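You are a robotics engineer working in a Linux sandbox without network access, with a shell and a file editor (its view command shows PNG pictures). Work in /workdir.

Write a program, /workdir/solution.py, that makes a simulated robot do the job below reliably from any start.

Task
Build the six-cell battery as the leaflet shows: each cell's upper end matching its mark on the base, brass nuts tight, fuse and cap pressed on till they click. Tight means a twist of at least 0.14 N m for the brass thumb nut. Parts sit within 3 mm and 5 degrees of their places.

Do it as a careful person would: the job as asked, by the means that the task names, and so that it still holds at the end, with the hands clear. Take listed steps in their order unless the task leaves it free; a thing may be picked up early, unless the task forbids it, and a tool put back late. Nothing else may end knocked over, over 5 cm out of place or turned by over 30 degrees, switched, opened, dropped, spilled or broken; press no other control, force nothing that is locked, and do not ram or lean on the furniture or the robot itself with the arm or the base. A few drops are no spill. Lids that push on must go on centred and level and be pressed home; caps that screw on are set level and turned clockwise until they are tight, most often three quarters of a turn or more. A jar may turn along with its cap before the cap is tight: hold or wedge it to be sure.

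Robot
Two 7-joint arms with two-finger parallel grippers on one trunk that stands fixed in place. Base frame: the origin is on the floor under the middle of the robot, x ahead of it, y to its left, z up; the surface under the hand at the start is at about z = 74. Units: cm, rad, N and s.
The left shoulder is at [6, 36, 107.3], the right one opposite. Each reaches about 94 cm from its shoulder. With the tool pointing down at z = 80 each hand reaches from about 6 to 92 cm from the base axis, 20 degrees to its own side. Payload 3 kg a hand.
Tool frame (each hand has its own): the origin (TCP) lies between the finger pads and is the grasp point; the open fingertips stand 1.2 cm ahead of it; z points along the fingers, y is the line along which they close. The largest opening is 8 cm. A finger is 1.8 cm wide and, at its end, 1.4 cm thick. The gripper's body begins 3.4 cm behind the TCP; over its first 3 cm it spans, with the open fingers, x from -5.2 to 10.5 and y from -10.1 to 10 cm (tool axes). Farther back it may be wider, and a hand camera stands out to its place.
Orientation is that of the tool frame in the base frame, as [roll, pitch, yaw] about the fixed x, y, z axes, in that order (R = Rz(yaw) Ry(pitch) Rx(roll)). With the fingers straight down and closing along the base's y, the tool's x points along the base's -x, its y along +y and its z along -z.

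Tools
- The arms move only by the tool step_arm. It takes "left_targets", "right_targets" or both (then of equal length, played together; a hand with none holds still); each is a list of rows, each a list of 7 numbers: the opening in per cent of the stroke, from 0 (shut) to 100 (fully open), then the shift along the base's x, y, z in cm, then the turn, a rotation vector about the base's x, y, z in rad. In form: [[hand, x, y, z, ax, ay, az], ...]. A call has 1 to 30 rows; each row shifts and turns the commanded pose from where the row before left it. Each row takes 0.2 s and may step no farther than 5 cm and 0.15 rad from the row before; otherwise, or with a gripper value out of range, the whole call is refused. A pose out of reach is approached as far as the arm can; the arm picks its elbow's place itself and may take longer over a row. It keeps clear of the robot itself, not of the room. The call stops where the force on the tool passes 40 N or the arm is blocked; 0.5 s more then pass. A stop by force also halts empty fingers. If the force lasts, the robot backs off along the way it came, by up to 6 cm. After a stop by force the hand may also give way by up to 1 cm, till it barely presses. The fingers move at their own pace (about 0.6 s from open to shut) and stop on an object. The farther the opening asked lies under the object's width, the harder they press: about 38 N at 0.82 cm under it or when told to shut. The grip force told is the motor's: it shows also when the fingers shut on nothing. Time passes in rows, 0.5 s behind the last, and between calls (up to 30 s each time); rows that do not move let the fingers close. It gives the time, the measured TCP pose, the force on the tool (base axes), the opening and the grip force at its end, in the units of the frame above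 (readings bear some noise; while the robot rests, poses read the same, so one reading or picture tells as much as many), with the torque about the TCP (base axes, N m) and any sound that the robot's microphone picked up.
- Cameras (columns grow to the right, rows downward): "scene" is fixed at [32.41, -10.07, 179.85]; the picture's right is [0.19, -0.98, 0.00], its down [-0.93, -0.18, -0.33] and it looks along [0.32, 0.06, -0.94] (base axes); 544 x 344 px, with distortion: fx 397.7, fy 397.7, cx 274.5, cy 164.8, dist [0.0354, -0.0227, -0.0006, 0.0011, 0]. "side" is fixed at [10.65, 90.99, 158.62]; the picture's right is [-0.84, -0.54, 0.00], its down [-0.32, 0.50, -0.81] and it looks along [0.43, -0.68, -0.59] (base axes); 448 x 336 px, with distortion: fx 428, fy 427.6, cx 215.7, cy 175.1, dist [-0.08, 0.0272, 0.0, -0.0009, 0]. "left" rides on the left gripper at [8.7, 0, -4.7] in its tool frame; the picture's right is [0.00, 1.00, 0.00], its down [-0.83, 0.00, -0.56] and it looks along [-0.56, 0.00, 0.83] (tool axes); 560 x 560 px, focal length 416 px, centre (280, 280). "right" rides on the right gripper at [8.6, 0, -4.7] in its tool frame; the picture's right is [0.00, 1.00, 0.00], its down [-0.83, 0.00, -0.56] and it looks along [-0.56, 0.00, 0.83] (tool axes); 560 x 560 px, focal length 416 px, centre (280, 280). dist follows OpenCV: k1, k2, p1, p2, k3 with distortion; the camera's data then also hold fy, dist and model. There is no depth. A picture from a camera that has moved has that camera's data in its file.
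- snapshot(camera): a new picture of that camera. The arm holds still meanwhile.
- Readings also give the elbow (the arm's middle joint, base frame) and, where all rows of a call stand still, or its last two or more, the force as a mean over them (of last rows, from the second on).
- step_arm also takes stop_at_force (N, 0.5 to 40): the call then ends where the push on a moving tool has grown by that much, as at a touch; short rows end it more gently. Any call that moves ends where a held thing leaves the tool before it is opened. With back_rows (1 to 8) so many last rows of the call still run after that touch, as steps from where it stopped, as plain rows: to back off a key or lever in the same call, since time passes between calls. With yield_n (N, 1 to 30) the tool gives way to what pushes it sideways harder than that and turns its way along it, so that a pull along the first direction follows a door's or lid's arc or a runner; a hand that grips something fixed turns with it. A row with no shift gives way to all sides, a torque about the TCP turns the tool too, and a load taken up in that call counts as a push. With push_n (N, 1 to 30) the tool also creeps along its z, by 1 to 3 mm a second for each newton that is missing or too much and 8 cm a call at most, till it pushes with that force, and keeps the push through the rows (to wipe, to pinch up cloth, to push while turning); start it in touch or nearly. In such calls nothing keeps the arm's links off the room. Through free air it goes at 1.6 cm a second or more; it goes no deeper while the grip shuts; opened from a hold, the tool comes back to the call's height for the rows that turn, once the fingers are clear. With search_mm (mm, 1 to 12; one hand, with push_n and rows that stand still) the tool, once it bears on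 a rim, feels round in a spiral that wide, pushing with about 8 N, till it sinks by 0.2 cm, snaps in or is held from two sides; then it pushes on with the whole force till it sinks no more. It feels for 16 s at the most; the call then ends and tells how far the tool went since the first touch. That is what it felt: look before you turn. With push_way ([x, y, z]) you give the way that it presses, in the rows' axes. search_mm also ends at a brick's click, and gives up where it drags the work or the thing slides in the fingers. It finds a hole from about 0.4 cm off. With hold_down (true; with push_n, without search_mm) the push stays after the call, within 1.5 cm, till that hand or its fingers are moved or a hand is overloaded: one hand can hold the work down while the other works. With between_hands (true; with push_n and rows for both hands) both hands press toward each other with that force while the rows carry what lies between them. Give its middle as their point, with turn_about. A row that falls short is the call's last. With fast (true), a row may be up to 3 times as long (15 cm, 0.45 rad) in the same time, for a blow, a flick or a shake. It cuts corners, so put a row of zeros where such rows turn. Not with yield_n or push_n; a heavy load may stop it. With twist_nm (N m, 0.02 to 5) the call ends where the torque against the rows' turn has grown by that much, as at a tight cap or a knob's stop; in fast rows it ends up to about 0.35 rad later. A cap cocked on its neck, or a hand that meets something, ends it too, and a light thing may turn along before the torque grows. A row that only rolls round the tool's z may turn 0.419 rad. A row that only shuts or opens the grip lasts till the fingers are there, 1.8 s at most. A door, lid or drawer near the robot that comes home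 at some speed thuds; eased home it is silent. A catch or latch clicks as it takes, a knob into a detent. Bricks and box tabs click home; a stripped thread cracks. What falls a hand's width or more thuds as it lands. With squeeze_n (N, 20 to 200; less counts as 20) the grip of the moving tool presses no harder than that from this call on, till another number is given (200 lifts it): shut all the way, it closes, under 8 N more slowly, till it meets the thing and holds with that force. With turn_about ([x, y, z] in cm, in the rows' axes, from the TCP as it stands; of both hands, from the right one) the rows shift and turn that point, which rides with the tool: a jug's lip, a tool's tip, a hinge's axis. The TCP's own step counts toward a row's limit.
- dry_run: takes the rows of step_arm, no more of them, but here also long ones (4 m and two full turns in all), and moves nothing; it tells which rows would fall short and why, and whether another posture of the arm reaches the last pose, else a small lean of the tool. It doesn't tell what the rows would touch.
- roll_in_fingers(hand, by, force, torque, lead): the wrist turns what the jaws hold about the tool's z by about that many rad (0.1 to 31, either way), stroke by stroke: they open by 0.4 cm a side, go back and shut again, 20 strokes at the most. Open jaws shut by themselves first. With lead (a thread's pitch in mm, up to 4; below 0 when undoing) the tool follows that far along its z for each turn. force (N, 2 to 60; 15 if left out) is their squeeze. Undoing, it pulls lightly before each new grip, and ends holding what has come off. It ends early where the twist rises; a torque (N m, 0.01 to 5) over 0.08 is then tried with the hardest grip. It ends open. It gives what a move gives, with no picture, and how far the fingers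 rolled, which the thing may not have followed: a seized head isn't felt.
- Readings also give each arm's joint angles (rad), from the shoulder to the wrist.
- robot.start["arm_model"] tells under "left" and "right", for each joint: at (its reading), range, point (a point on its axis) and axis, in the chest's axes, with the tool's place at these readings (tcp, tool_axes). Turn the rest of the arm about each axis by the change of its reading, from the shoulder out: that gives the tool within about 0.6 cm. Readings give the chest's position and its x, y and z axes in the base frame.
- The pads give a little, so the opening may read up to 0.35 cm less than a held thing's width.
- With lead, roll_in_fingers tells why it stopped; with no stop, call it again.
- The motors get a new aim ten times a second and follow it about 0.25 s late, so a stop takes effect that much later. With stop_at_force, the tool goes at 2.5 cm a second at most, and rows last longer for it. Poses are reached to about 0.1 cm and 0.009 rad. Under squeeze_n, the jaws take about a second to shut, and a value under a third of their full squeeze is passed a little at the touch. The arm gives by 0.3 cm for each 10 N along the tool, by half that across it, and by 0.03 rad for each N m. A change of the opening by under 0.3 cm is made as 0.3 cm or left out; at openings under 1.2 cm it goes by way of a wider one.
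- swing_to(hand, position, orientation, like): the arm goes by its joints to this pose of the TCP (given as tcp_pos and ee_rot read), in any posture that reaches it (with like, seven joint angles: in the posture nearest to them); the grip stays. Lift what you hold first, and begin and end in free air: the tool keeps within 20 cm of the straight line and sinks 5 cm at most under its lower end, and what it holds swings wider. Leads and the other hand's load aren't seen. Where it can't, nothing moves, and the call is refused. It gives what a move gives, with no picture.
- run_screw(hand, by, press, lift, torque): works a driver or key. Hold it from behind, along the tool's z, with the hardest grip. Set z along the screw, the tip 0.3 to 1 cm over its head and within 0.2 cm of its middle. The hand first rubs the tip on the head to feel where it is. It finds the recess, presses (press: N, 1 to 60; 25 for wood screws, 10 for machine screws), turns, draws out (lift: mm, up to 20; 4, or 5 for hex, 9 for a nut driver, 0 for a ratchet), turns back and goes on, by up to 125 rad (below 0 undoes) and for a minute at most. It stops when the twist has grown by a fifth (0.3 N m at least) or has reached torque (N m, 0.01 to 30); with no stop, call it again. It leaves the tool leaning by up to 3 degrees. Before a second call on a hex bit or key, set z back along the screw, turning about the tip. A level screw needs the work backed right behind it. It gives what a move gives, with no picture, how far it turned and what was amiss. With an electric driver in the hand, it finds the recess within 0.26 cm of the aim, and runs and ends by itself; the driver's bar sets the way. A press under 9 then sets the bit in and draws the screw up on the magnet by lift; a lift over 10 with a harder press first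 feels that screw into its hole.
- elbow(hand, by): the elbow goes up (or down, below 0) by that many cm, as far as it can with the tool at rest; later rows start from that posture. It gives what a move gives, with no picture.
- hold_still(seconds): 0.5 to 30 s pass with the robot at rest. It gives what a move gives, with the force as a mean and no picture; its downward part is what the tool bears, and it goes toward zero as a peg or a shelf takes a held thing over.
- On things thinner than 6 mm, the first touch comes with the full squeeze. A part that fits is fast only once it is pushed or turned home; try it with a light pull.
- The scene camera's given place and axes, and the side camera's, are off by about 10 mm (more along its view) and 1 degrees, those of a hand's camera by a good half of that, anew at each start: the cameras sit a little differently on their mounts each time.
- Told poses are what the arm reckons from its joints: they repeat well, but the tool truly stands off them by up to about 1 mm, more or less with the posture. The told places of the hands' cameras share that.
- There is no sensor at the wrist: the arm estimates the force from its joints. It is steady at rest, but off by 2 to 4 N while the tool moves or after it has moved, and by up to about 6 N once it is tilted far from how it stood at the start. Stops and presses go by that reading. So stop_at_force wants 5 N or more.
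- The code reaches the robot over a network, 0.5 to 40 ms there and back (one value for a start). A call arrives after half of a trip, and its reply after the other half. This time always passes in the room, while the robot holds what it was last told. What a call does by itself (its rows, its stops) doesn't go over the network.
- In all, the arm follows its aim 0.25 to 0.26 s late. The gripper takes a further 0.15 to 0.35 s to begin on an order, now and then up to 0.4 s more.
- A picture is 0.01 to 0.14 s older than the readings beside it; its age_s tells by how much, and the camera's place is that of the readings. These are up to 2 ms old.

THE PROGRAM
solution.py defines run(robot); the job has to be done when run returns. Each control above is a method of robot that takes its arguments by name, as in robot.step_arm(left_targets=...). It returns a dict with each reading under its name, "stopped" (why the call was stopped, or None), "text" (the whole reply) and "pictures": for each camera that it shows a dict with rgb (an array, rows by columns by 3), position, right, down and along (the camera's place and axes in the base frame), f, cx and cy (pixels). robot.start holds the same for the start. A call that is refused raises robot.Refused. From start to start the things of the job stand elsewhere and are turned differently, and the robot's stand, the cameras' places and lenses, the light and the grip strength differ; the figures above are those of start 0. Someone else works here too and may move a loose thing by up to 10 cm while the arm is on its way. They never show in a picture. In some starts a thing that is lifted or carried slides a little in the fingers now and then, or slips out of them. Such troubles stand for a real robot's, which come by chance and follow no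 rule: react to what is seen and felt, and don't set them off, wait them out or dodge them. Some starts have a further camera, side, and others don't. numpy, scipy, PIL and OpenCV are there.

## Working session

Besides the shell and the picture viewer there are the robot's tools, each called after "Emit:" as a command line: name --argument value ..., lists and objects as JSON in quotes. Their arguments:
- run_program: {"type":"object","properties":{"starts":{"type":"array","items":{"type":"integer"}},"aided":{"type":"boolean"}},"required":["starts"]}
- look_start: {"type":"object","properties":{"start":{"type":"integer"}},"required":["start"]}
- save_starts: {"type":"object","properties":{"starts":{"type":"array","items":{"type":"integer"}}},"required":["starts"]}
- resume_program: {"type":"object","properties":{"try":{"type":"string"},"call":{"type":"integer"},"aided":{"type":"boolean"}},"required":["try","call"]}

Start 0 reads:
time_s: 0.0
left_tcp_pos: [67.58, 14.78, 103.6]
left_ee_rot: [3.141, 0.0, 3.141]
left_ft_force: [0.0, 0.0, 0.0]
left_wrist_torque: [0.0, 0.0, 0.0]
left_width: 8.01
left_gripper_force: 0.1
left_joint angles: [0.23, 0.344, 0.117, 1.698, -0.045, 1.101, 0.36]
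left_elbow: [23.69, 30.9, 134.3]
right_tcp_pos: [56.96, -29.01, 106.71]
right_ee_rot: [-3.141, -0.002, 3.142]
right_ft_force: [0.0, 0.0, 0.0]
right_wrist_torque: [0.0, 0.0, 0.0]
right_width: 8.01
right_gripper_force: 0.1
right_joint angles: [0.08, -0.093, 0.054, 2.187, 0.007, 1.049, 0.131]
right_elbow: [11.29, -35.11, 139.51]
chest position: [0.01, -0.0, 107.32]
chest axes: [[1.0, 0.0, 0.0], [0.0, 1.0, 0.0], [0.0, 0.0, 1.0]]
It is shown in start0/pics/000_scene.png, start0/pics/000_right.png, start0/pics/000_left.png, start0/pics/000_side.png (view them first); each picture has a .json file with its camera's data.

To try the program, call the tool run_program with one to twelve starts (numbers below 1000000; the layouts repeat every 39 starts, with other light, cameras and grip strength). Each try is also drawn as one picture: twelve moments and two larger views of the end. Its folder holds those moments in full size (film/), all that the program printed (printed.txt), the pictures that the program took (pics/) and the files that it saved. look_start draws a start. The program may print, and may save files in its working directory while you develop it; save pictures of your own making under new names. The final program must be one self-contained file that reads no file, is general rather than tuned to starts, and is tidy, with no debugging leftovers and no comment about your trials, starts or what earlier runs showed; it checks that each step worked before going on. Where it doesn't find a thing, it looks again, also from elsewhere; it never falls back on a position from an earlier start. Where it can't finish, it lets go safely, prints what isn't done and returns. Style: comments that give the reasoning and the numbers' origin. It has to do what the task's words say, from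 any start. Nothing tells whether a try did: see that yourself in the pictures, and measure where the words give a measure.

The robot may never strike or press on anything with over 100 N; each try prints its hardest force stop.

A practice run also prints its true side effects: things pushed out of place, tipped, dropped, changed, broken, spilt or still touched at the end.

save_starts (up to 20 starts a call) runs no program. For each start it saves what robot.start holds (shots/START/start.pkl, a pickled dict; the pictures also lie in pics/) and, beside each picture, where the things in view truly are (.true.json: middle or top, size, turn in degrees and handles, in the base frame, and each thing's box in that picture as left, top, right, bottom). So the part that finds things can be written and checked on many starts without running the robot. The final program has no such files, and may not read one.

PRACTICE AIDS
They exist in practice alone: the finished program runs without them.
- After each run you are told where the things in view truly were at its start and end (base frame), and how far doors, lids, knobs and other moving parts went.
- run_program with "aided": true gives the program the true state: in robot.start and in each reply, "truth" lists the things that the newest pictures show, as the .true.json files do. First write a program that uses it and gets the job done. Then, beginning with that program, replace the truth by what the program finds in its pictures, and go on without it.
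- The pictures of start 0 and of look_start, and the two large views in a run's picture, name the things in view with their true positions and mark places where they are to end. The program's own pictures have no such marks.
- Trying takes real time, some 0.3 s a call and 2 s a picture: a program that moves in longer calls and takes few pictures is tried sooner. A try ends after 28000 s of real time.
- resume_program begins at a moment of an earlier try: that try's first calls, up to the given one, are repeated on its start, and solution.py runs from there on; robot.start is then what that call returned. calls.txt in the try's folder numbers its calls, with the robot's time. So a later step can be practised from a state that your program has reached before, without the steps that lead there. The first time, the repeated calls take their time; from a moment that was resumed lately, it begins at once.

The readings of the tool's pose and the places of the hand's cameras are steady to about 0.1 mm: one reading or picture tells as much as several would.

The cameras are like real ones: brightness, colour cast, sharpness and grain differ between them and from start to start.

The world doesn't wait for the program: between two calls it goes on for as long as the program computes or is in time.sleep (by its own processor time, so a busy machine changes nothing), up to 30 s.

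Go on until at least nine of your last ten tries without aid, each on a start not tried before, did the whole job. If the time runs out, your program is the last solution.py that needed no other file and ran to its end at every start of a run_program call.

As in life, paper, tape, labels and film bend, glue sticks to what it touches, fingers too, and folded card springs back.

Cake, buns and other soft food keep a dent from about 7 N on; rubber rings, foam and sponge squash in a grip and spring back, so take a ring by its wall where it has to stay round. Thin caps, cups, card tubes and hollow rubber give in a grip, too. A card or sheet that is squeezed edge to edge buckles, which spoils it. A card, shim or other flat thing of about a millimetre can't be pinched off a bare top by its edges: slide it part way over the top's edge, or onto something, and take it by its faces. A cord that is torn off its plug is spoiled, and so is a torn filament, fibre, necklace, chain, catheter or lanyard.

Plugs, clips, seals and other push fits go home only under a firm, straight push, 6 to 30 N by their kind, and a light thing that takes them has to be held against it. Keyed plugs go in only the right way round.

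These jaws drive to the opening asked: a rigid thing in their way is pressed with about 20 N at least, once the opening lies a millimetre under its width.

```bash
cd /workdir; ls -laR . | head -50; cat start0/pics/*.json; nproc; free -g; python3 -c "import cv2, scipy, numpy; print(cv2.__version__, scipy.__version__, numpy.__version__)"
```

```text
.:
total 16
drwxr-xr-x  4 agent agent 4096 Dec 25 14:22 .
drwxr-xr-x 22 root  root  4096 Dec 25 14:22 ..
drwxr-xr-x  2 agent agent 4096 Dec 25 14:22 pics
drwxr-xr-x  3 agent agent 4096 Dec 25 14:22 start0

./pics:
total 8
drwxr-xr-x 2 agent agent 4096 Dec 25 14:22 .
drwxr-xr-x 4 agent agent 4096 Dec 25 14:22 ..

./start0:
total 12
drwxr-xr-x 3 agent agent 4096 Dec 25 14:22 .
drwxr-xr-x 4 agent agent 4096 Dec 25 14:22 ..
drwxr-xr-x 2 agent agent 4096 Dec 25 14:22 pics

./start0/pics:
total 1504
drwxr-xr-x 2 agent agent   4096 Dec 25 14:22 .
drwxr-xr-x 3 agent agent   4096 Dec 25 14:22 ..
-rw-r--r-- 1 agent agent    191 Jan  1  1970 000_left.json
-rw-r--r-- 1 agent agent 487956 Jan  1  1970 000_left.png
-rw-r--r-- 1 agent agent    191 Jan  1  1970 000_right.json
-rw-r--r-- 1 agent agent 462408 Jan  1  1970 000_right.png
-rw-r--r-- 1 agent agent    276 Jan  1  1970 000_scene.json
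-rw-r--r-- 1 agent agent 297106 Jan  1  1970 000_scene.png
-rw-r--r-- 1 agent agent    271 Jan  1  1970 000_side.json
-rw-r--r-- 1 agent agent 260770 Jan  1  1970 000_side.png
{"position": [59.0, 14.79, 108.31], "right": [0.0007, 1.0, 0.0007], "down": [0.8263, -0.001, 0.5632], "along": [0.5632, 0.0003, -0.8263], "f": 415.5, "cx": 280.0, "cy": 280.0, "age_s": 0.034}{"position": [48.37, -28.89, 111.46], "right": [0.001, 1.0, 0.0009], "down": [0.828, -0.0013, 0.5607], "along": [0.5607, 0.0002, -0.828], "f": 415.5, "cx": 280.0, "cy": 280.0, "age_s": 0.038}{"position": [32.41, -10.07, 179.85], "right": [0.1869, -0.9824, 0.0], "down": [-0.9276, -0.1765, -0.3292], "along": [0.3234, 0.0615, -0.9443], "f": 397.7, "cx": 274.5, "cy": 164.8, "fy": 397.7, "dist": [0.0354, -0.0227, -0.0006, 0.0011, 0], "model": "radial", "age_s": 0.065}{"position": [10.65, 90.99, 158.62], "right": [-0.8435, -0.5372, 0.0], "down": [-0.3166, 0.4972, -0.8078], "along": [0.4339, -0.6814, -0.5895], "f": 428.0, "cx": 215.7, "cy": 175.1, "fy": 427.6, "dist": [-0.08, 0.0272, 0.0, -0.0009, 0], "model": "radial", "age_s": 0.099}2
               total        used        free      shared  buff/cache   available
Mem:               3           0           3           0           0           3
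Swap:              0           0           0
4.12.0 1.16.1 2.3.5
```

View /workdir/start0/pics/000_scene.png

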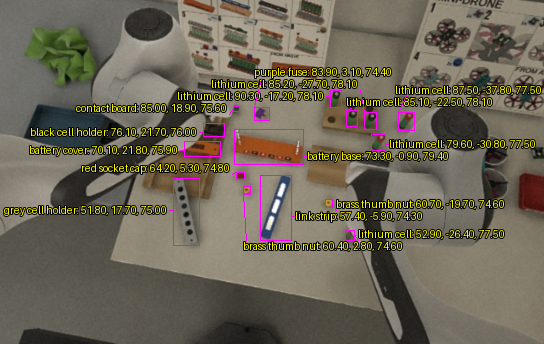

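View /workdir/start0/pics/000_right.png

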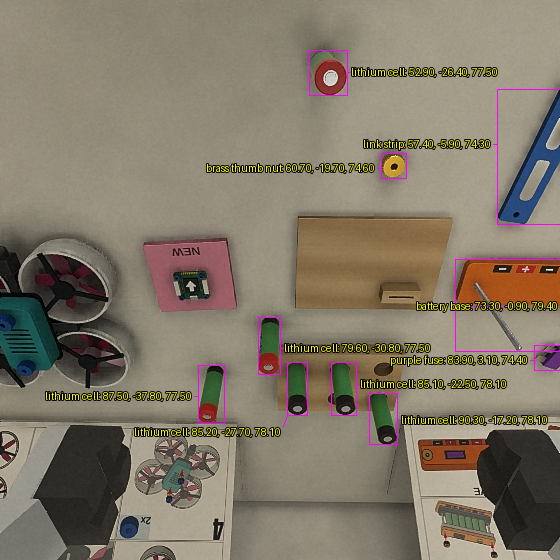

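View /workdir/start0/pics/000_left.png

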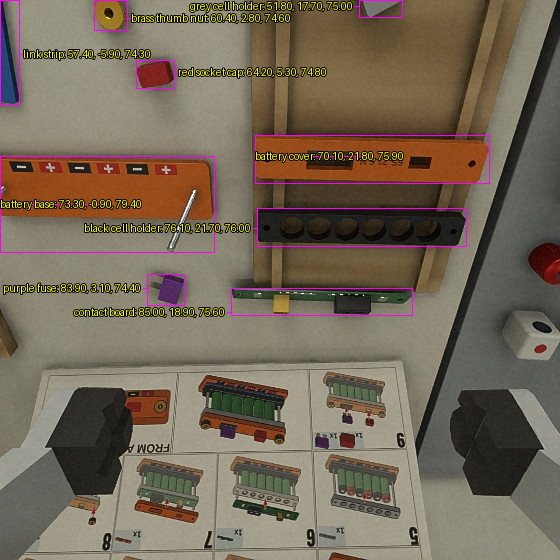

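View /workdir/start0/pics/000_side.png

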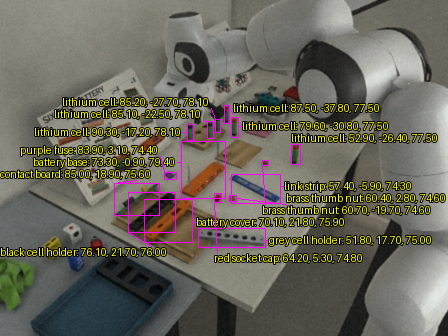

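Emit:
save_starts --starts '[0,1,2,3,4,5,6,7,8,9,10,11,12,13,14,15,16,17,18,19]'

```text
shots/0: start.pkl, pics/000_scene.true.json, pics/000_right.true.json, pics/000_left.true.json, pics/000_side.true.json
shots/1: start.pkl, pics/000_scene.true.json, pics/000_right.true.json, pics/000_left.true.json, pics/000_side.true.json
shots/2: start.pkl, pics/000_scene.true.json, pics/000_right.true.json, pics/000_left.true.json, pics/000_side.true.json
shots/3: start.pkl, pics/000_scene.true.json, pics/000_right.true.json, pics/000_left.true.json, pics/000_side.true.json
shots/4: start.pkl, pics/000_scene.true.json, pics/000_right.true.json, pics/000_left.true.json, pics/000_side.true.json
shots/5: start.pkl, pics/000_scene.true.json, pics/000_right.true.json, pics/000_left.true.json, pics/000_side.true.json
shots/6: start.pkl, pics/000_scene.true.json, pics/000_right.true.json, pics/000_left.true.json, pics/000_side.true.json
shots/7: start.pkl, pics/000_scene.true.json, pics/000_right.true.json, pics/000_left.true.json, pics/000_side.true.json
shots/8: start.pkl, pics/000_scene.true.json, pics/000_right.true.json, pics/000_left.true.json, pics/000_side.true.json
shots/9: start.pkl, pics/000_scene.true.json, pics/000_right.true.json, pics/000_left.true.json, pics/000_side.true.json
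shots/10: start.pkl, pics/000_scene.true.json, pics/000_right.true.json, pics/000_left.true.json, pics/000_side.true.json
shots/11: start.pkl, pics/000_scene.true.json, pics/000_right.true.json, pics/000_left.true.json, pics/000_side.true.json
shots/12: start.pkl, pics/000_scene.true.json, pics/000_right.true.json, pics/000_left.true.json, pics/000_side.true.json
shots/13: start.pkl, pics/000_scene.true.json, pics/000_right.true.json, pics/000_left.true.json, pics/000_side.true.json
shots/14: start.pkl, pics/000_scene.true.json, pics/000_right.true.json, pics/000_left.true.json, pics/000_side.true.json
shots/15: start.pkl, pics/000_scene.true.json, pics/000_right.true.json, pics/000_left.true.json, pics/000_side.true.json
shots/16: start.pkl, pics/000_scene.true.json, pics/000_right.true.json, pics/000_left.true.json, pics/000_side.true.json
shots/17: start.pkl, pics/000_scene.true.json, pics/000_right.true.json, pics/000_left.true.json, pics/000_side.true.json
shots/18: start.pkl, pics/000_scene.true.json, pics/000_right.true.json, pics/000_left.true.json, pics/000_side.true.json
shots/19: start.pkl, pics/000_scene.true.json, pics/000_right.true.json, pics/000_left.true.json, pics/000_side.true.json
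```

```bash
cd /workdir; ls -la shots/0 shots/0/pics; for c in scene left right; do cat shots/0/pics/000_$c.true.json; echo; echo; done; python3 -c "
import pickle
d=pickle.load(open('shots/0/start.pkl','rb'))
for k,v in d.items():
    if k=='pictures':
        for kk,vv in v.items(): print(kk,{a:(b if a!='rgb' else b.shape) for a,b in vv.items()})
    else: print(k,':',v)
"
```

```text
shots/0:
total 2844
drwxr-xr-x  3 agent agent    4096 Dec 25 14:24 .
drwxr-xr-x 22 agent agent    4096 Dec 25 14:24 ..
drwxr-xr-x  2 agent agent    4096 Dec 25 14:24 pics
-rw-r--r--  1 agent agent 2899814 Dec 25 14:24 start.pkl

shots/0/pics:
total 1524
drwxr-xr-x 2 agent agent   4096 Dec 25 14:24 .
drwxr-xr-x 3 agent agent   4096 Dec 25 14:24 ..
-rw-r--r-- 1 agent agent    191 Jan  1  1970 000_left.json
-rw-r--r-- 1 agent agent 502689 Jan  1  1970 000_left.png
-rw-r--r-- 1 agent agent   2447 Jan  1  1970 000_left.true.json
-rw-r--r-- 1 agent agent    191 Jan  1  1970 000_right.json
-rw-r--r-- 1 agent agent 471074 Jan  1  1970 000_right.png
-rw-r--r-- 1 agent agent   2489 Jan  1  1970 000_right.true.json
-rw-r--r-- 1 agent agent    276 Jan  1  1970 000_scene.json
-rw-r--r-- 1 agent agent 283531 Jan  1  1970 000_scene.png
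-rw-r--r-- 1 agent agent   2665 Jan  1  1970 000_scene.true.json
-rw-r--r-- 1 agent agent    271 Jan  1  1970 000_side.json
-rw-r--r-- 1 agent agent 251173 Jan  1  1970 000_side.png
-rw-r--r-- 1 agent agent   2666 Jan  1  1970 000_side.true.json
{"time_s": 0.0, "things": [{"name": "battery base", "centre": [73.3, -0.9, 79.4], "size": [19.2, 5.2, 10.8], "yaw": -91.0, "tilt": 0, "foot_top_z": [74.0, 84.8], "box": [234, 129, 303, 164]}, {"name": "link strip", "centre": [57.4, -5.9, 74.3], "size": [18.0, 2.8, 0.6], "yaw": -9.0, "tilt": 0, "foot_top_z": [74.0, 74.6], "box": [260, 175, 291, 240]}, {"name": "black cell holder", "centre": [76.1, 21.7, 76.0], "size": [18.0, 2.8, 1.2], "yaw": -91.0, "tilt": 0, "foot_top_z": [75.4, 76.6], "box": [203, 123, 224, 136]}, {"name": "grey cell holder", "centre": [51.8, 17.7, 75.0], "size": [18.0, 2.8, 1.2], "yaw": 26.0, "tilt": 3, "foot_top_z": [74.0, 76.0], "box": [173, 178, 199, 245]}, {"name": "contact board", "centre": [85.0, 18.9, 75.6], "size": [18.0, 2.8, 2.0], "yaw": 88.0, "tilt": 36, "foot_top_z": [74.0, 77.3], "box": [233, 106, 239, 111]}, {"name": "battery cover", "centre": [70.1, 21.8, 75.9], "size": [18.4, 3.2, 1.0], "yaw": -91.0, "tilt": 0, "foot_top_z": [75.4, 76.4], "box": [184, 141, 220, 156]}, {"name": "lithium cell", "centre": [52.9, -26.4, 77.5], "size": [2.1, 2.1, 7.0], "yaw": -140.0, "tilt": 0, "foot_top_z": [74.0, 81.0], "box": [345, 230, 354, 240]}, {"name": "lithium cell", "centre": [85.1, -22.5, 78.1], "size": [2.1, 2.1, 7.0], "yaw": -89.0, "tilt": 180, "foot_top_z": [74.6, 81.6], "box": [346, 110, 357, 126]}, {"name": "lithium cell", "centre": [79.6, -30.8, 77.5], "size": [2.1, 2.1, 7.0], "yaw": -11.0, "tilt": 0, "foot_top_z": [74.0, 81.0], "box": [371, 134, 385, 150]}, {"name": "lithium cell", "centre": [90.3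, -17.2, 78.1], "size": [2.1, 2.1, 7.0], "yaw": -89.0, "tilt": 180, "foot_top_z": [74.6, 81.6], "box": [330, 90, 341, 107]}, {"name": "lithium cell", "centre": [87.5, -37.8, 77.5], "size": [2.1, 2.1, 7.0], "yaw": 35.0, "tilt": 0, "foot_top_z": [74.0, 81.0], "box": [398, 112, 414, 130]}, {"name": "lithium cell", "centre": [85.2, -27.7, 78.1], "size": [2.1, 2.1, 7.0], "yaw": -89.0, "tilt": 180, "foot_top_z": [74.6, 81.6], "box": [364, 112, 376, 129]}, {"name": "brass thumb nut", "centre": [60.7, -19.7, 74.6], "size": [2.0, 2.0, 1.2], "yaw": -132.0, "tilt": 0, "foot_top_z": [74.0, 75.2], "box": [325, 199, 332, 207]}, {"name": "brass thumb nut", "centre": [60.4, 2.8, 74.6], "size": [2.0, 2.0, 1.2], "yaw": 81.0, "tilt": 0, "foot_top_z": [74.0, 75.2], "box": [243, 186, 250, 194]}, {"name": "purple fuse", "centre": [83.9, 3.1, 74.4], "size": [2.9, 0.9, 3.2], "yaw": 160.0, "tilt": 90, "foot_top_z": [74.0, 74.9], "box": [254, 107, 269, 120]}, {"name": "red socket cap", "centre": [64.2, 5.3, 74.8], "size": [2.2, 1.4, 1.6], "yaw": 99.0, "tilt": 0, "foot_top_z": [74.0, 75.6], "box": [236, 172, 244, 179]}]}

{"time_s": 0.0, "things": [{"name": "battery base", "centre": [73.3, -0.9, 79.4], "size": [19.2, 5.2, 10.8], "yaw": -91.0, "tilt": 0, "foot_top_z": [74.0, 84.8], "box": [0, 156, 214, 252]}, {"name": "link strip", "centre": [57.4, -5.9, 74.3], "size": [18.0, 2.8, 0.6], "yaw": -9.0, "tilt": 0, "foot_top_z": [74.0, 74.6], "box": [0, 0, 19, 104]}, {"name": "black cell holder", "centre": [76.1, 21.7, 76.0], "size": [18.0, 2.8, 1.2], "yaw": -91.0, "tilt": 0, "foot_top_z": [75.4, 76.6], "box": [257, 208, 466, 246]}, {"name": "grey cell holder", "centre": [51.8, 17.7, 75.0], "size": [18.0, 2.8, 1.2], "yaw": 26.0, "tilt": 3, "foot_top_z": [74.0, 76.0], "box": [359, 0, 402, 17]}, {"name":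 "contact board", "centre": [85.0, 18.9, 75.6], "size": [18.0, 2.8, 2.0], "yaw": 88.0, "tilt": 36, "foot_top_z": [74.0, 77.3], "box": [231, 288, 412, 315]}, {"name": "battery cover", "centre": [70.1, 21.8, 75.9], "size": [18.4, 3.2, 1.0], "yaw": -91.0, "tilt": 0, "foot_top_z": [75.4, 76.4], "box": [255, 135, 489, 183]}, {"name": "lithium cell", "centre": [52.9, -26.4, 77.5], "size": [2.1, 2.1, 7.0], "yaw": -140.0, "tilt": 0, "foot_top_z": [74.0, 81.0]}, {"name": "lithium cell", "centre": [85.1, -22.5, 78.1], "size": [2.1, 2.1, 7.0], "yaw": -89.0, "tilt": 180, "foot_top_z": [74.6, 81.6]}, {"name": "lithium cell", "centre": [79.6, -30.8, 77.5], "size": [2.1, 2.1, 7.0], "yaw": -11.0, "tilt": 0, "foot_top_z": [74.0, 81.0]}, {"name": "lithium cell", "centre": [90.3, -17.2, 78.1], "size": [2.1, 2.1, 7.0], "yaw": -89.0, "tilt": 180, "foot_top_z": [74.6, 81.6]}, {"name": "lithium cell", "centre": [87.5, -37.8, 77.5], "size": [2.1, 2.1, 7.0], "yaw": 35.0, "tilt": 0, "foot_top_z": [74.0, 81.0]}, {"name": "lithium cell", "centre": [85.2, -27.7, 78.1], "size": [2.1, 2.1, 7.0], "yaw": -89.0, "tilt": 180, "foot_top_z": [74.6, 81.6]}, {"name": "brass thumb nut", "centre": [60.7, -19.7, 74.6], "size": [2.0, 2.0, 1.2], "yaw": -132.0, "tilt": 0, "foot_top_z": [74.0, 75.2]}, {"name": "brass thumb nut", "centre": [60.4, 2.8, 74.6], "size": [2.0, 2.0, 1.2], "yaw": 81.0, "tilt": 0, "foot_top_z": [74.0, 75.2], "box": [94, 0, 127, 30]}, {"name": "purple fuse", "centre": [83.9, 3.1, 74.4], "size": [2.9, 0.9, 3.2], "yaw": 160.0, "tilt": 90, "foot_top_z": [74.0, 74.9], "box": [147, 274, 184, 305]}, {"name": "red socket cap", "centre": [64.2, 5.3, 74.8], "size": [2.2, 1.4, 1.6], "yaw": 99.0, "tilt": 0, "foot_top_z": [74.0, 75.6], "box": [136, 60, 174, 88]}]}

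{"time_s": 0.0, "things": [{"name": "battery base", "centre": [73.3, -0.9, 79.4], "size": [19.2, 5.2, 10.8], "yaw": -91.0, "tilt": 0, "foot_top_z": [74.0, 84.8], "box": [455, 259, 560, 351]}, {"name": "link strip", "centre": [57.4, -5.9, 74.3], "size": [18.0, 2.8, 0.6], "yaw": -9.0, "tilt": 0, "foot_top_z": [74.0, 74.6], "box": [497, 89, 560, 224]}, {"name": "black cell holder", "centre": [76.1, 21.7, 76.0], "size": [18.0, 2.8, 1.2], "yaw": -91.0, "tilt": 0, "foot_top_z": [75.4, 76.6]}, {"name": "grey cell holder", "centre": [51.8, 17.7, 75.0], "size": [18.0, 2.8, 1.2], "yaw": 26.0, "tilt": 3, "foot_top_z": [74.0, 76.0]}, {"name": "contact board", "centre": [85.0, 18.9, 75.6], "size": [18.0, 2.8, 2.0], "yaw": 88.0, "tilt": 36, "foot_top_z": [74.0, 77.3]}, {"name": "battery cover", "centre": [70.1, 21.8, 75.9], "size": [18.4, 3.2, 1.0], "yaw": -91.0, "tilt": 0, "foot_top_z": [75.4, 76.4]}, {"name": "lithium cell", "centre": [52.9, -26.4, 77.5], "size": [2.1, 2.1, 7.0], "yaw": -140.0, "tilt": 0, "foot_top_z": [74.0, 81.0], "box": [309, 50, 347, 95]}, {"name": "lithium cell", "centre": [85.1, -22.5, 78.1], "size": [2.1, 2.1, 7.0], "yaw": -89.0, "tilt": 180, "foot_top_z": [74.6, 81.6], "box": [331, 362, 356, 415]}, {"name": "lithium cell", "centre": [79.6, -30.8, 77.5], "size": [2.1, 2.1, 7.0], "yaw": -11.0, "tilt": 0, "foot_top_z": [74.0, 81.0], "box": [258, 317, 280, 374]}, {"name": "lithium cell", "centre": [90.3, -17.2, 78.1], "size": [2.1, 2.1, 7.0], "yaw": -89.0, "tilt": 180, "foot_top_z": [74.6, 81.6], "box": [369, 393, 397, 444]}, {"name": "lithium cell", "centre": [87.5, -37.8, 77.5], "size": [2.1, 2.1, 7.0], "yaw": 35.0, "tilt": 0, "foot_top_z": [74.0, 81.0], "box": [198, 365, 224, 423]}, {"name": "lithium cell", "centre": [85.2, -27.7, 78.1], "size": [2.1, 2.1, 7.0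], "yaw": -89.0, "tilt": 180, "foot_top_z": [74.6, 81.6], "box": [287, 362, 307, 415]}, {"name": "brass thumb nut", "centre": [60.7, -19.7, 74.6], "size": [2.0, 2.0, 1.2], "yaw": -132.0, "tilt": 0, "foot_top_z": [74.0, 75.2], "box": [381, 153, 406, 178]}, {"name": "brass thumb nut", "centre": [60.4, 2.8, 74.6], "size": [2.0, 2.0, 1.2], "yaw": 81.0, "tilt": 0, "foot_top_z": [74.0, 75.2]}, {"name": "purple fuse", "centre": [83.9, 3.1, 74.4], "size": [2.9, 0.9, 3.2], "yaw": 160.0, "tilt": 90, "foot_top_z": [74.0, 74.9], "box": [534, 345, 560, 370]}, {"name": "red socket cap", "centre": [64.2, 5.3, 74.8], "size": [2.2, 1.4, 1.6], "yaw": 99.0, "tilt": 0, "foot_top_z": [74.0, 75.6]}]}

stopped : None
text : time_s: 0.0
left_tcp_pos: [67.58, 14.78, 103.6]
left_ee_rot: [3.141, 0.0, 3.141]
left_ft_force: [0.0, 0.0, 0.0]
left_wrist_torque: [0.0, 0.0, 0.0]
left_width: 8.01
left_gripper_force: 0.1
left_joint angles: [0.23, 0.344, 0.117, 1.698, -0.045, 1.101, 0.36]
left_elbow: [23.69, 30.9, 134.3]
right_tcp_pos: [56.96, -29.01, 106.71]
right_ee_rot: [-3.141, -0.002, 3.142]
right_ft_force: [0.0, 0.0, 0.0]
right_wrist_torque: [0.0, 0.0, 0.0]
right_width: 8.01
right_gripper_force: 0.1
right_joint angles: [0.08, -0.093, 0.054, 2.187, 0.007, 1.049, 0.131]
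right_elbow: [11.29, -35.11, 139.51]
chest position: [0.01, -0.0, 107.32]
chest axes: [[1.0, 0.0, 0.0], [0.0, 1.0, 0.0], [0.0, 0.0, 1.0]]
time_s : 0.0
left_tcp_pos : [67.58, 14.78, 103.6]
left_ee_rot : [3.141, 0.0, 3.141]
left_ft_force : [0.0, 0.0, 0.0]
left_wrist_torque : [0.0, 0.0, 0.0]
left_width : 8.01
left_gripper_force : 0.1
left_joint angles : [0.23, 0.344, 0.117, 1.698, -0.045, 1.101, 0.36]
left_elbow : [23.69, 30.9, 134.3]
right_tcp_pos : [56.96, -29.01, 106.71]
right_ee_rot : [-3.141, -0.002, 3.142]
right_ft_force : [0.0, 0.0, 0.0]
right_wrist_torque : [0.0, 0.0, 0.0]
right_width : 8.01
right_gripper_force : 0.1
right_joint angles : [0.08, -0.093, 0.054, 2.187, 0.007, 1.049, 0.131]
right_elbow : [11.29, -35.11, 139.51]
chest position : [0.01, -0.0, 107.32]
chest axes : [[1.0, 0.0, 0.0], [0.0, 1.0, 0.0], [0.0, 0.0, 1.0]]
scene {'position': array([ 32.41, -10.07, 179.85]), 'right': array([ 0.1869, -0.9824,  0.    ]), 'down': array([-0.9276, -0.1765, -0.3292]), 'along': array([ 0.3234,  0.0615, -0.9443]), 'f': 397.7, 'cx': 274.5, 'cy': 164.8, 'fy': 397.7, 'dist': array([ 0.0354, -0.0227, -0.0006,  0.0011,  0.    ]), 'model': 'radial', 'age_s': 0.065, 'rgb': (344, 544, 3)}
right {'position': array([ 48.37, -28.89, 111.46]), 'right': array([1.e-03, 1.e+00, 9.e-04]), 'down': array([ 0.828 , -0.0013,  0.5607]), 'along': array([ 5.607e-01,  2.000e-04, -8.280e-01]), 'f': 415.5, 'cx': 280.0, 'cy': 280.0, 'age_s': 0.038, 'rgb': (560, 560, 3)}
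left {'position': array([ 59.  ,  14.79, 108.31]), 'right': array([7.e-04, 1.e+00, 7.e-04]), 'down': array([ 0.8263, -0.001 ,  0.5632]), 'along': array([ 5.632e-01,  3.000e-04, -8.263e-01]), 'f': 415.5, 'cx': 280.0, 'cy': 280.0, 'age_s': 0.034, 'rgb': (560, 560, 3)}
side {'position': array([ 10.65,  90.99, 158.62]), 'right': array([-0.8435, -0.5372,  0.    ]), 'down': array([-0.3166,  0.4972, -0.8078]), 'along': array([ 0.4339, -0.6814, -0.5895]), 'f': 428.0, 'cx': 215.7, 'cy': 175.1, 'fy': 427.6, 'dist': array([-0.08  ,  0.0272,  0.    , -0.0009,  0.    ]), 'model': 'radial', 'age_s': 0.099, 'rgb': (336, 448, 3)}
arm_model : {'left': {'at': [0.22951, 0.34331, 0.11694, 1.69855, -0.04451, 1.10165, 0.36024], 'range': [[-2.86234, 2.86234], [-1.72788, 1.72788], [-2.86234, 2.86234], [0.10472, 3.03687], [-2.86234, 2.86234], [-0.57596, 3.12414], [-3.64774, 2.07694]], 'point': [[6.0, 36.0, 0.0], [6.0, 36.0, 0.0], [16.36, 33.58, 29.76], [23.65, 30.89, 27.0], [59.33, 17.86, 17.01], [59.33, 17.86, 17.01], [67.58, 14.76, 6.32]], 'axis': [[0.0, 0.0, -1.0], [0.2275, 0.9738, 0.0], [-0.3278, 0.0766, -0.9416], [0.333, 0.9421, -0.0393], [-0.8352, 0.314, 0.4515], [0.3522, 0.9359, 0.0005], [-0.0007, -0.0002, 1.0]], 'slides': [False, False, False, False, False, False, False], 'tcp': [67.58, 14.76, -3.68], 'tool_axes': [[-1.0, -0.0003, -0.0007], [-0.0003, 1.0, 0.0002], [0.0007, 0.0002, -1.0]]}, 'right': {'at': [0.08116, -0.0918, 0.05393, 2.18725, 0.00681, 1.04842, 0.1316], 'range': [[-2.86234, 2.86234], [-1.72788, 1.72788], [-2.86234, 2.86234], [0.10472, 3.03687], [-2.86234, 2.86234], [-0.57596, 3.12414], [-3.64774, 2.07694]], 'point': [[6.0, -36.0, 0.0], [6.0, -36.0, 0.0], [3.11, -36.24, 31.47], [11.25, -35.13, 32.22], [48.29, -30.17, 20.13], [48.29, -30.17, 20.13], [56.99, -29.01, 9.41]], 'axis':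 [[0.0, 0.0, 1.0], [-0.081, 0.9967, 0.0], [-0.0915, -0.0074, 0.9958], [-0.1344, 0.9909, -0.0049], [0.858, 0.1139, -0.5009], [-0.131, 0.9914, 0.0009], [-0.0023, 0.0006, -1.0]], 'slides': [False, False, False, False, False, False, False], 'tcp': [56.96, -29.0, -0.59], 'tool_axes': [[-1.0, 0.0002, 0.0023], [0.0002, 1.0, 0.0006], [-0.0023, 0.0006, -1.0]]}}
```

```bash
cd /workdir; mkdir -p tmp; cat > mont.py <<'E'
import sys, cv2, numpy as np
def mont(files, cols, scale=1.0, labels=None):
    ims=[cv2.imread(f) if isinstance(f,str) else f for f in files]
    h=max(i.shape[0] for i in ims); w=max(i.shape[1] for i in ims)
    rows=(len(ims)+cols-1)//cols
    H,W=int(h*scale),int(w*scale)
    out=np.zeros((rows*H,cols*W,3),np.uint8)
    for k,i in enumerate(ims):
        i=cv2.resize(i,None,fx=scale,fy=scale,interpolation=cv2.INTER_CUBIC if scale>1 else cv2.INTER_AREA)
        i=i[:H,:W]
        if labels: cv2.putText(i,str(labels[k]),(3,14),0,0.5,(0,255,255),1)
        r,c=divmod(k,cols); out[r*H:r*H+i.shape[0],c*W:c*W+i.shape[1]]=i
    return out
if __name__=='__main__':
    o=sys.argv[1]; cols=int(sys.argv[2]); sc=float(sys.argv[3]); fs=sys.argv[4:]
    cv2.imwrite(o,mont(fs,cols,sc,[f[-22:] for f in fs]))
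E
python3 mont.py tmp/a.png 1 3 shots/0/pics/000_scene.png
python3 mont.py tmp/b.png 2 1.7 shots/0/pics/000_right.png shots/0/pics/000_left.png
python3 mont.py tmp/c.png 3 1.1 shots/{1,2,3,4,5,6,7,8,9,10,11,12}/pics/000_scene.png
```

```text
(no output)
```

View /workdir/tmp/a.png

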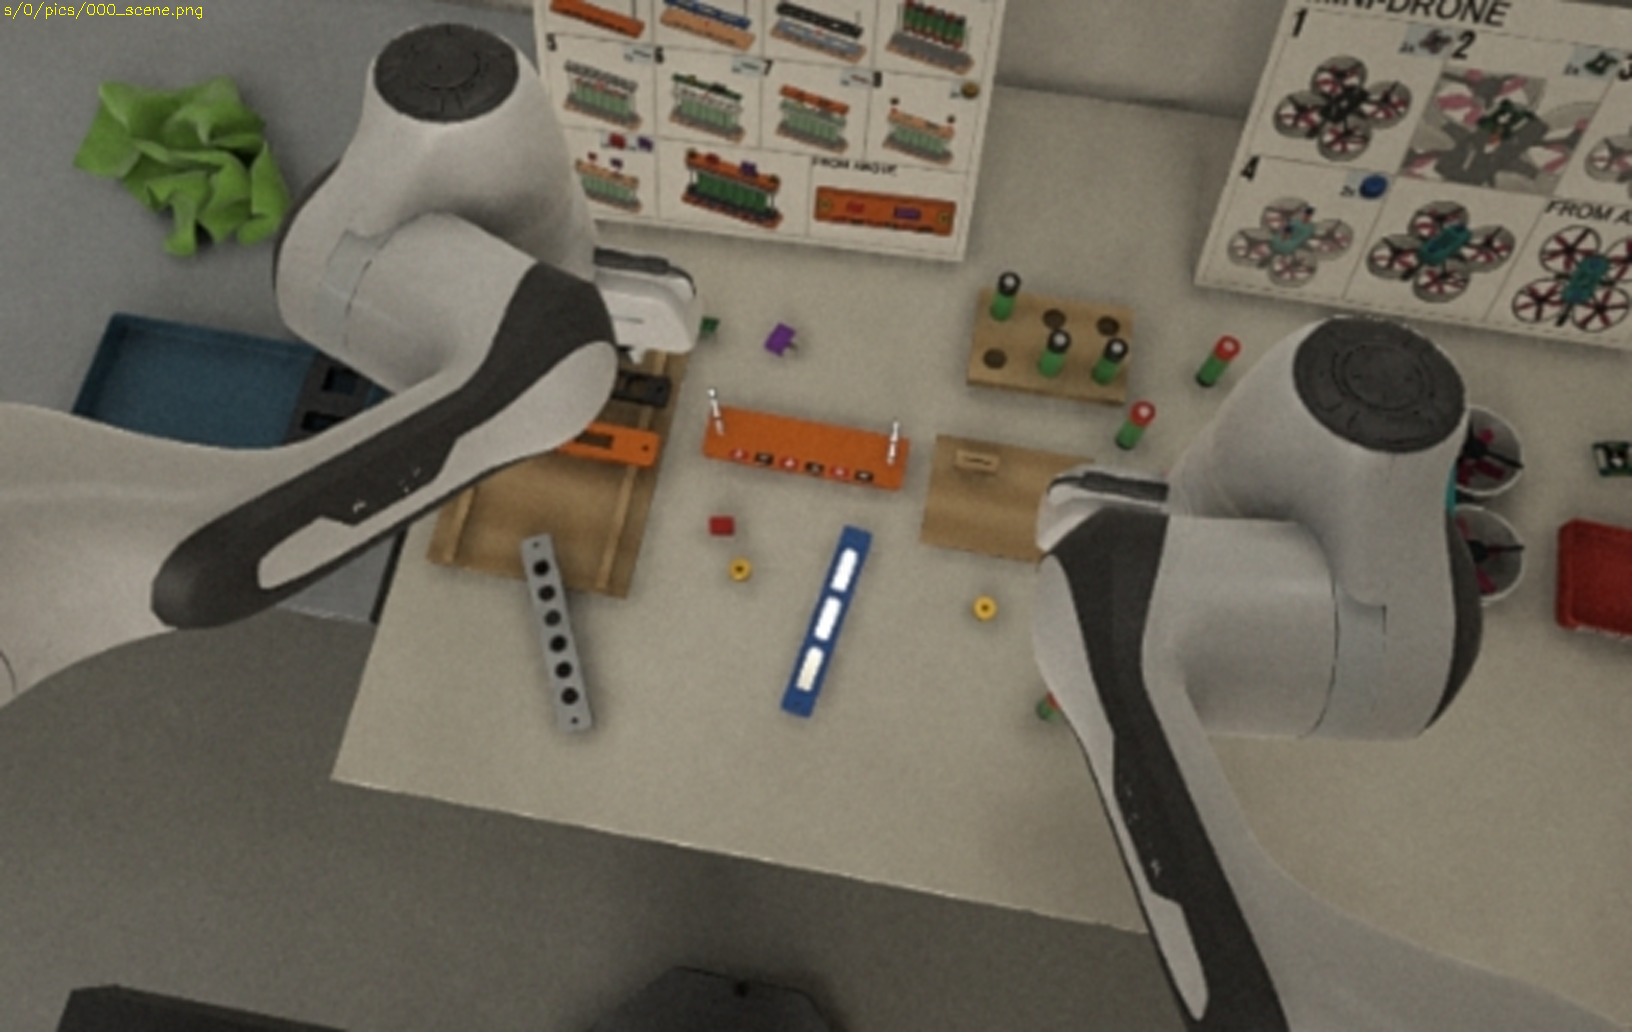

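View /workdir/tmp/b.png

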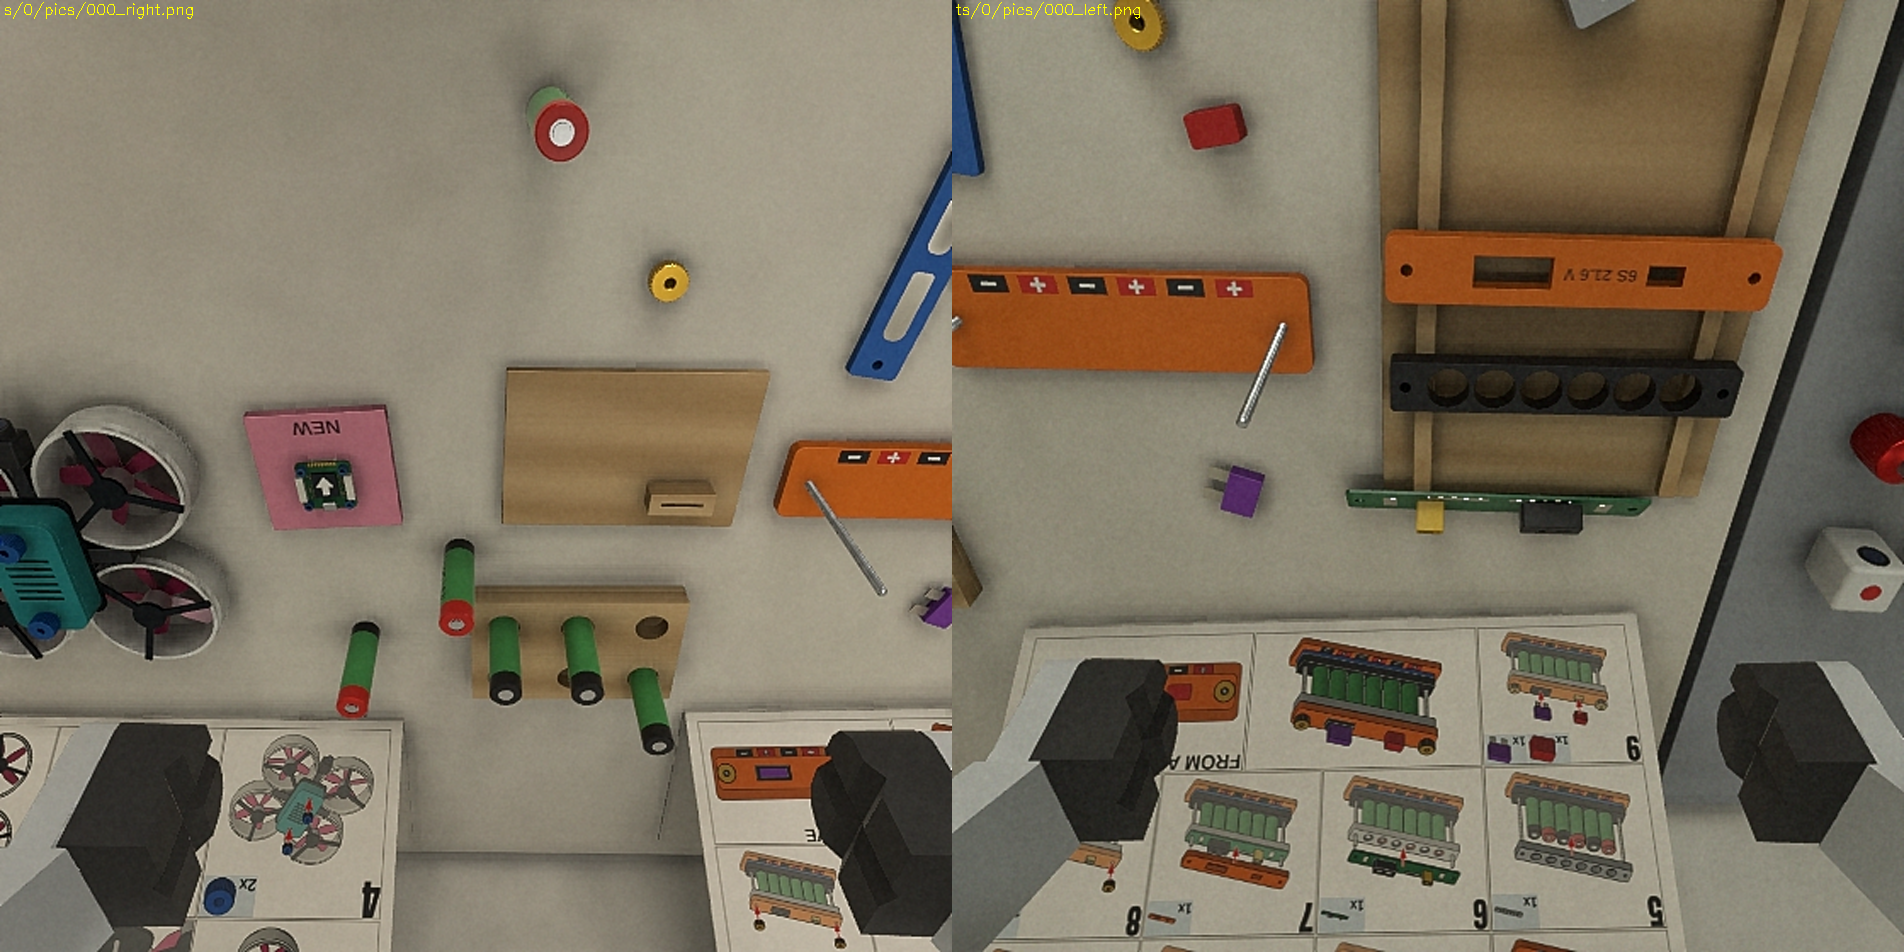

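View /workdir/tmp/c.png

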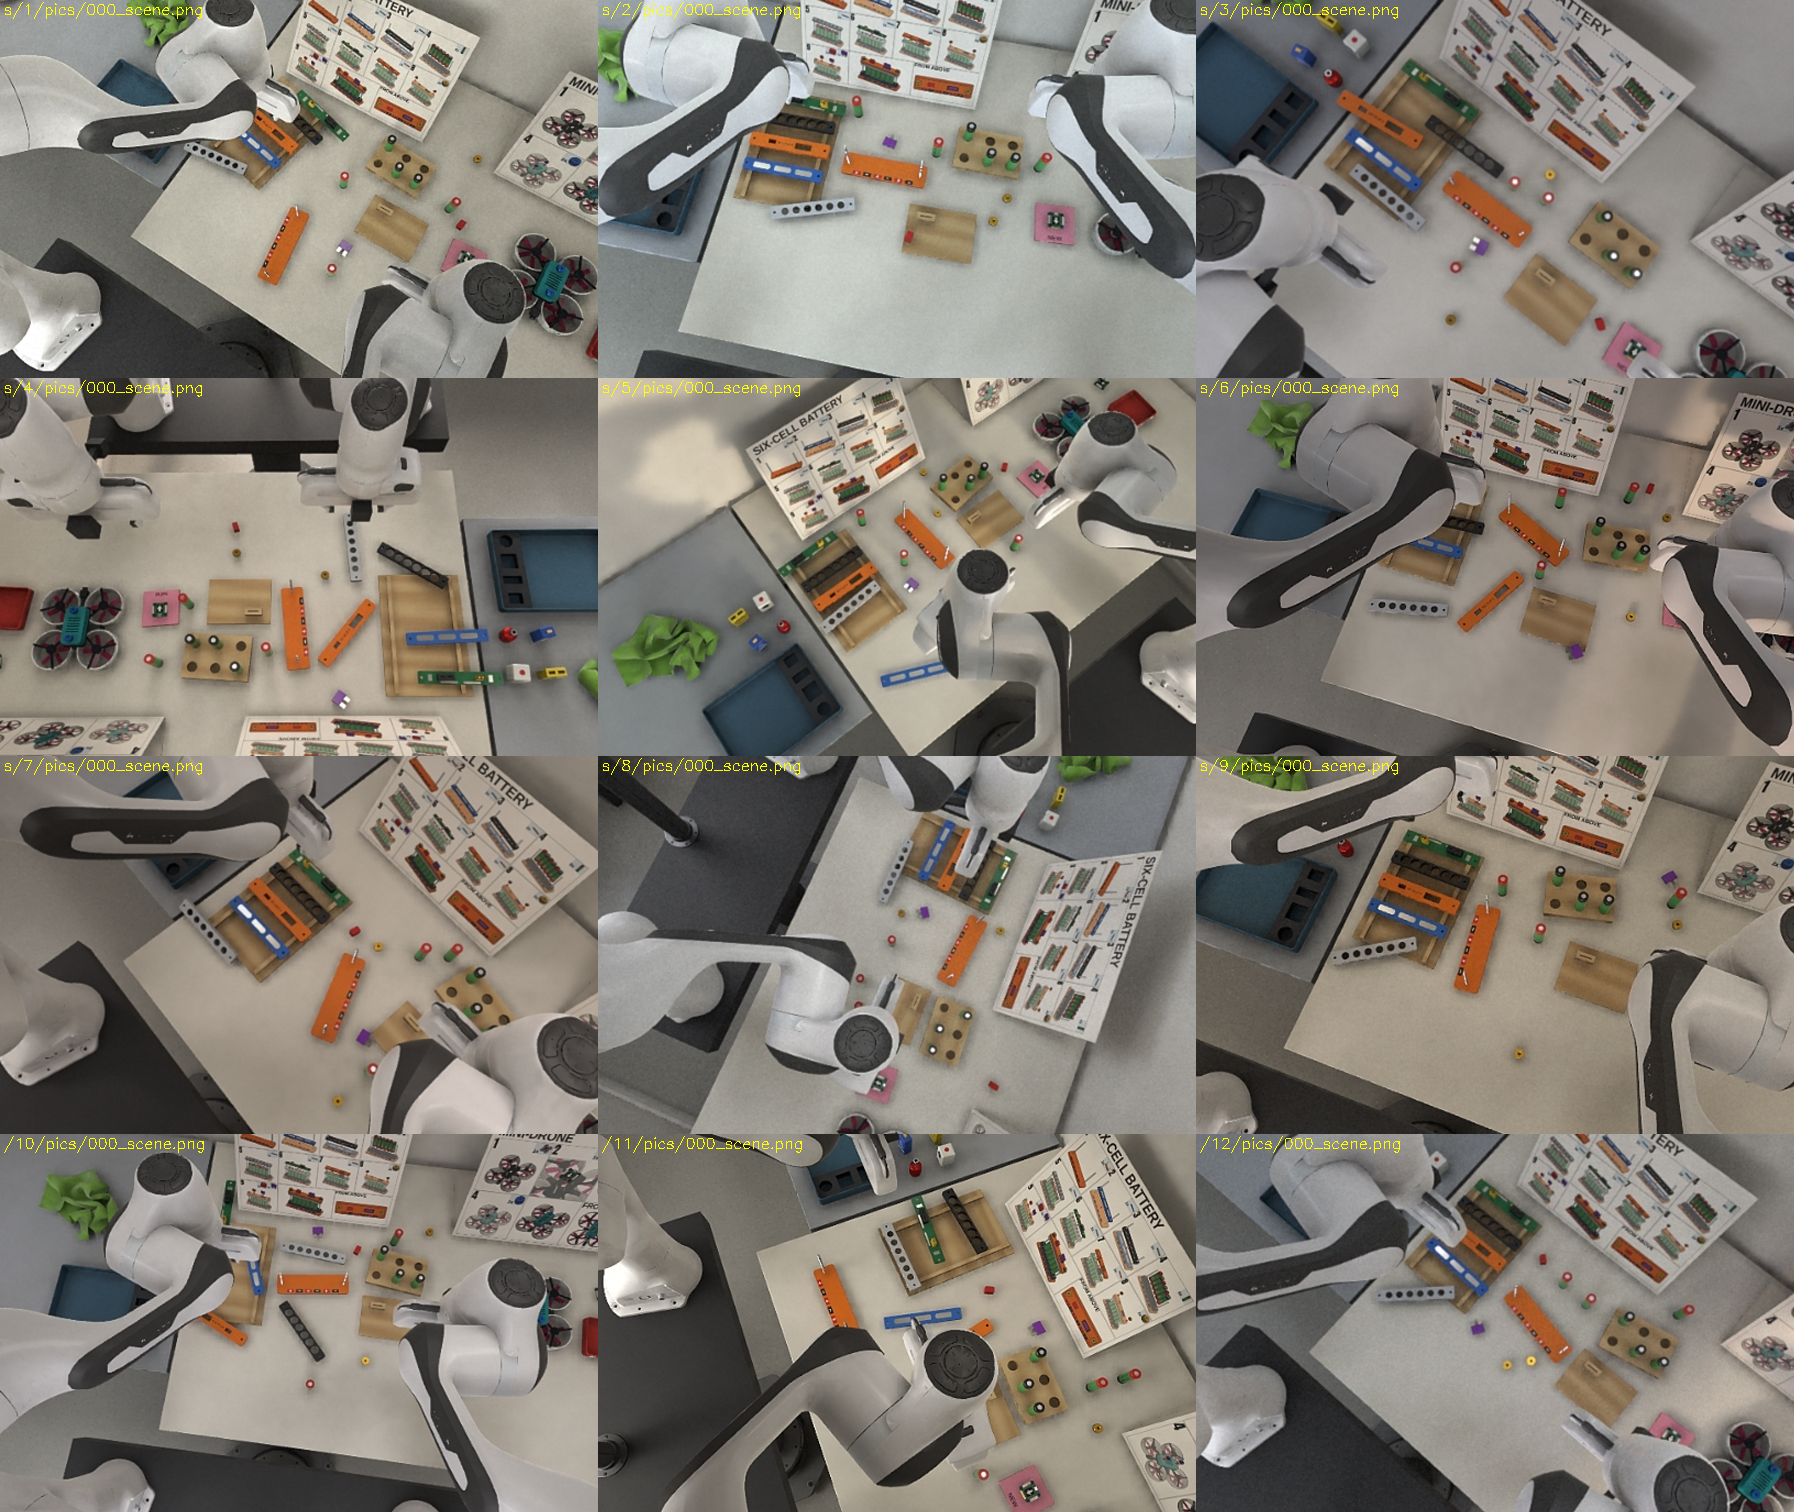

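Emit:
save_starts --starts '[20,21,22,23,24,25,26,27,28,29,30,31,32,33,34,35,36,37,38,39]'

```text
shots/20: start.pkl, pics/000_scene.true.json, pics/000_right.true.json, pics/000_left.true.json, pics/000_side.true.json
shots/21: start.pkl, pics/000_scene.true.json, pics/000_right.true.json, pics/000_left.true.json, pics/000_side.true.json
shots/22: start.pkl, pics/000_scene.true.json, pics/000_right.true.json, pics/000_left.true.json, pics/000_side.true.json
shots/23: start.pkl, pics/000_scene.true.json, pics/000_right.true.json, pics/000_left.true.json, pics/000_side.true.json
shots/24: start.pkl, pics/000_scene.true.json, pics/000_right.true.json, pics/000_left.true.json, pics/000_side.true.json
shots/25: start.pkl, pics/000_scene.true.json, pics/000_right.true.json, pics/000_left.true.json, pics/000_side.true.json
shots/26: start.pkl, pics/000_scene.true.json, pics/000_right.true.json, pics/000_left.true.json, pics/000_side.true.json
shots/27: start.pkl, pics/000_scene.true.json, pics/000_right.true.json, pics/000_left.true.json, pics/000_side.true.json
shots/28: start.pkl, pics/000_scene.true.json, pics/000_right.true.json, pics/000_left.true.json, pics/000_side.true.json
shots/29: start.pkl, pics/000_scene.true.json, pics/000_right.true.json, pics/000_left.true.json, pics/000_side.true.json
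shots/30: start.pkl, pics/000_scene.true.json, pics/000_right.true.json, pics/000_left.true.json, pics/000_side.true.json
shots/31: start.pkl, pics/000_scene.true.json, pics/000_right.true.json, pics/000_left.true.json, pics/000_side.true.json
shots/32: start.pkl, pics/000_scene.true.json, pics/000_right.true.json, pics/000_left.true.json, pics/000_side.true.json
shots/33: start.pkl, pics/000_scene.true.json, pics/000_right.true.json, pics/000_left.true.json, pics/000_side.true.json
shots/34: start.pkl, pics/000_scene.true.json, pics/000_right.true.json, pics/000_left.true.json, pics/000_side.true.json
shots/35: start.pkl, pics/000_scene.true.json, pics/000_right.true.json, pics/000_left.true.json, pics/000_side.true.json
shots/36: start.pkl, pics/000_scene.true.json, pics/000_right.true.json, pics/000_left.true.json, pics/000_side.true.json
shots/37: start.pkl, pics/000_scene.true.json, pics/000_right.true.json, pics/000_left.true.json, pics/000_side.true.json
shots/38: start.pkl, pics/000_scene.true.json, pics/000_right.true.json, pics/000_left.true.json, pics/000_side.true.json
shots/39: start.pkl, pics/000_scene.true.json, pics/000_right.true.json, pics/000_left.true.json, pics/000_side.true.json
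```

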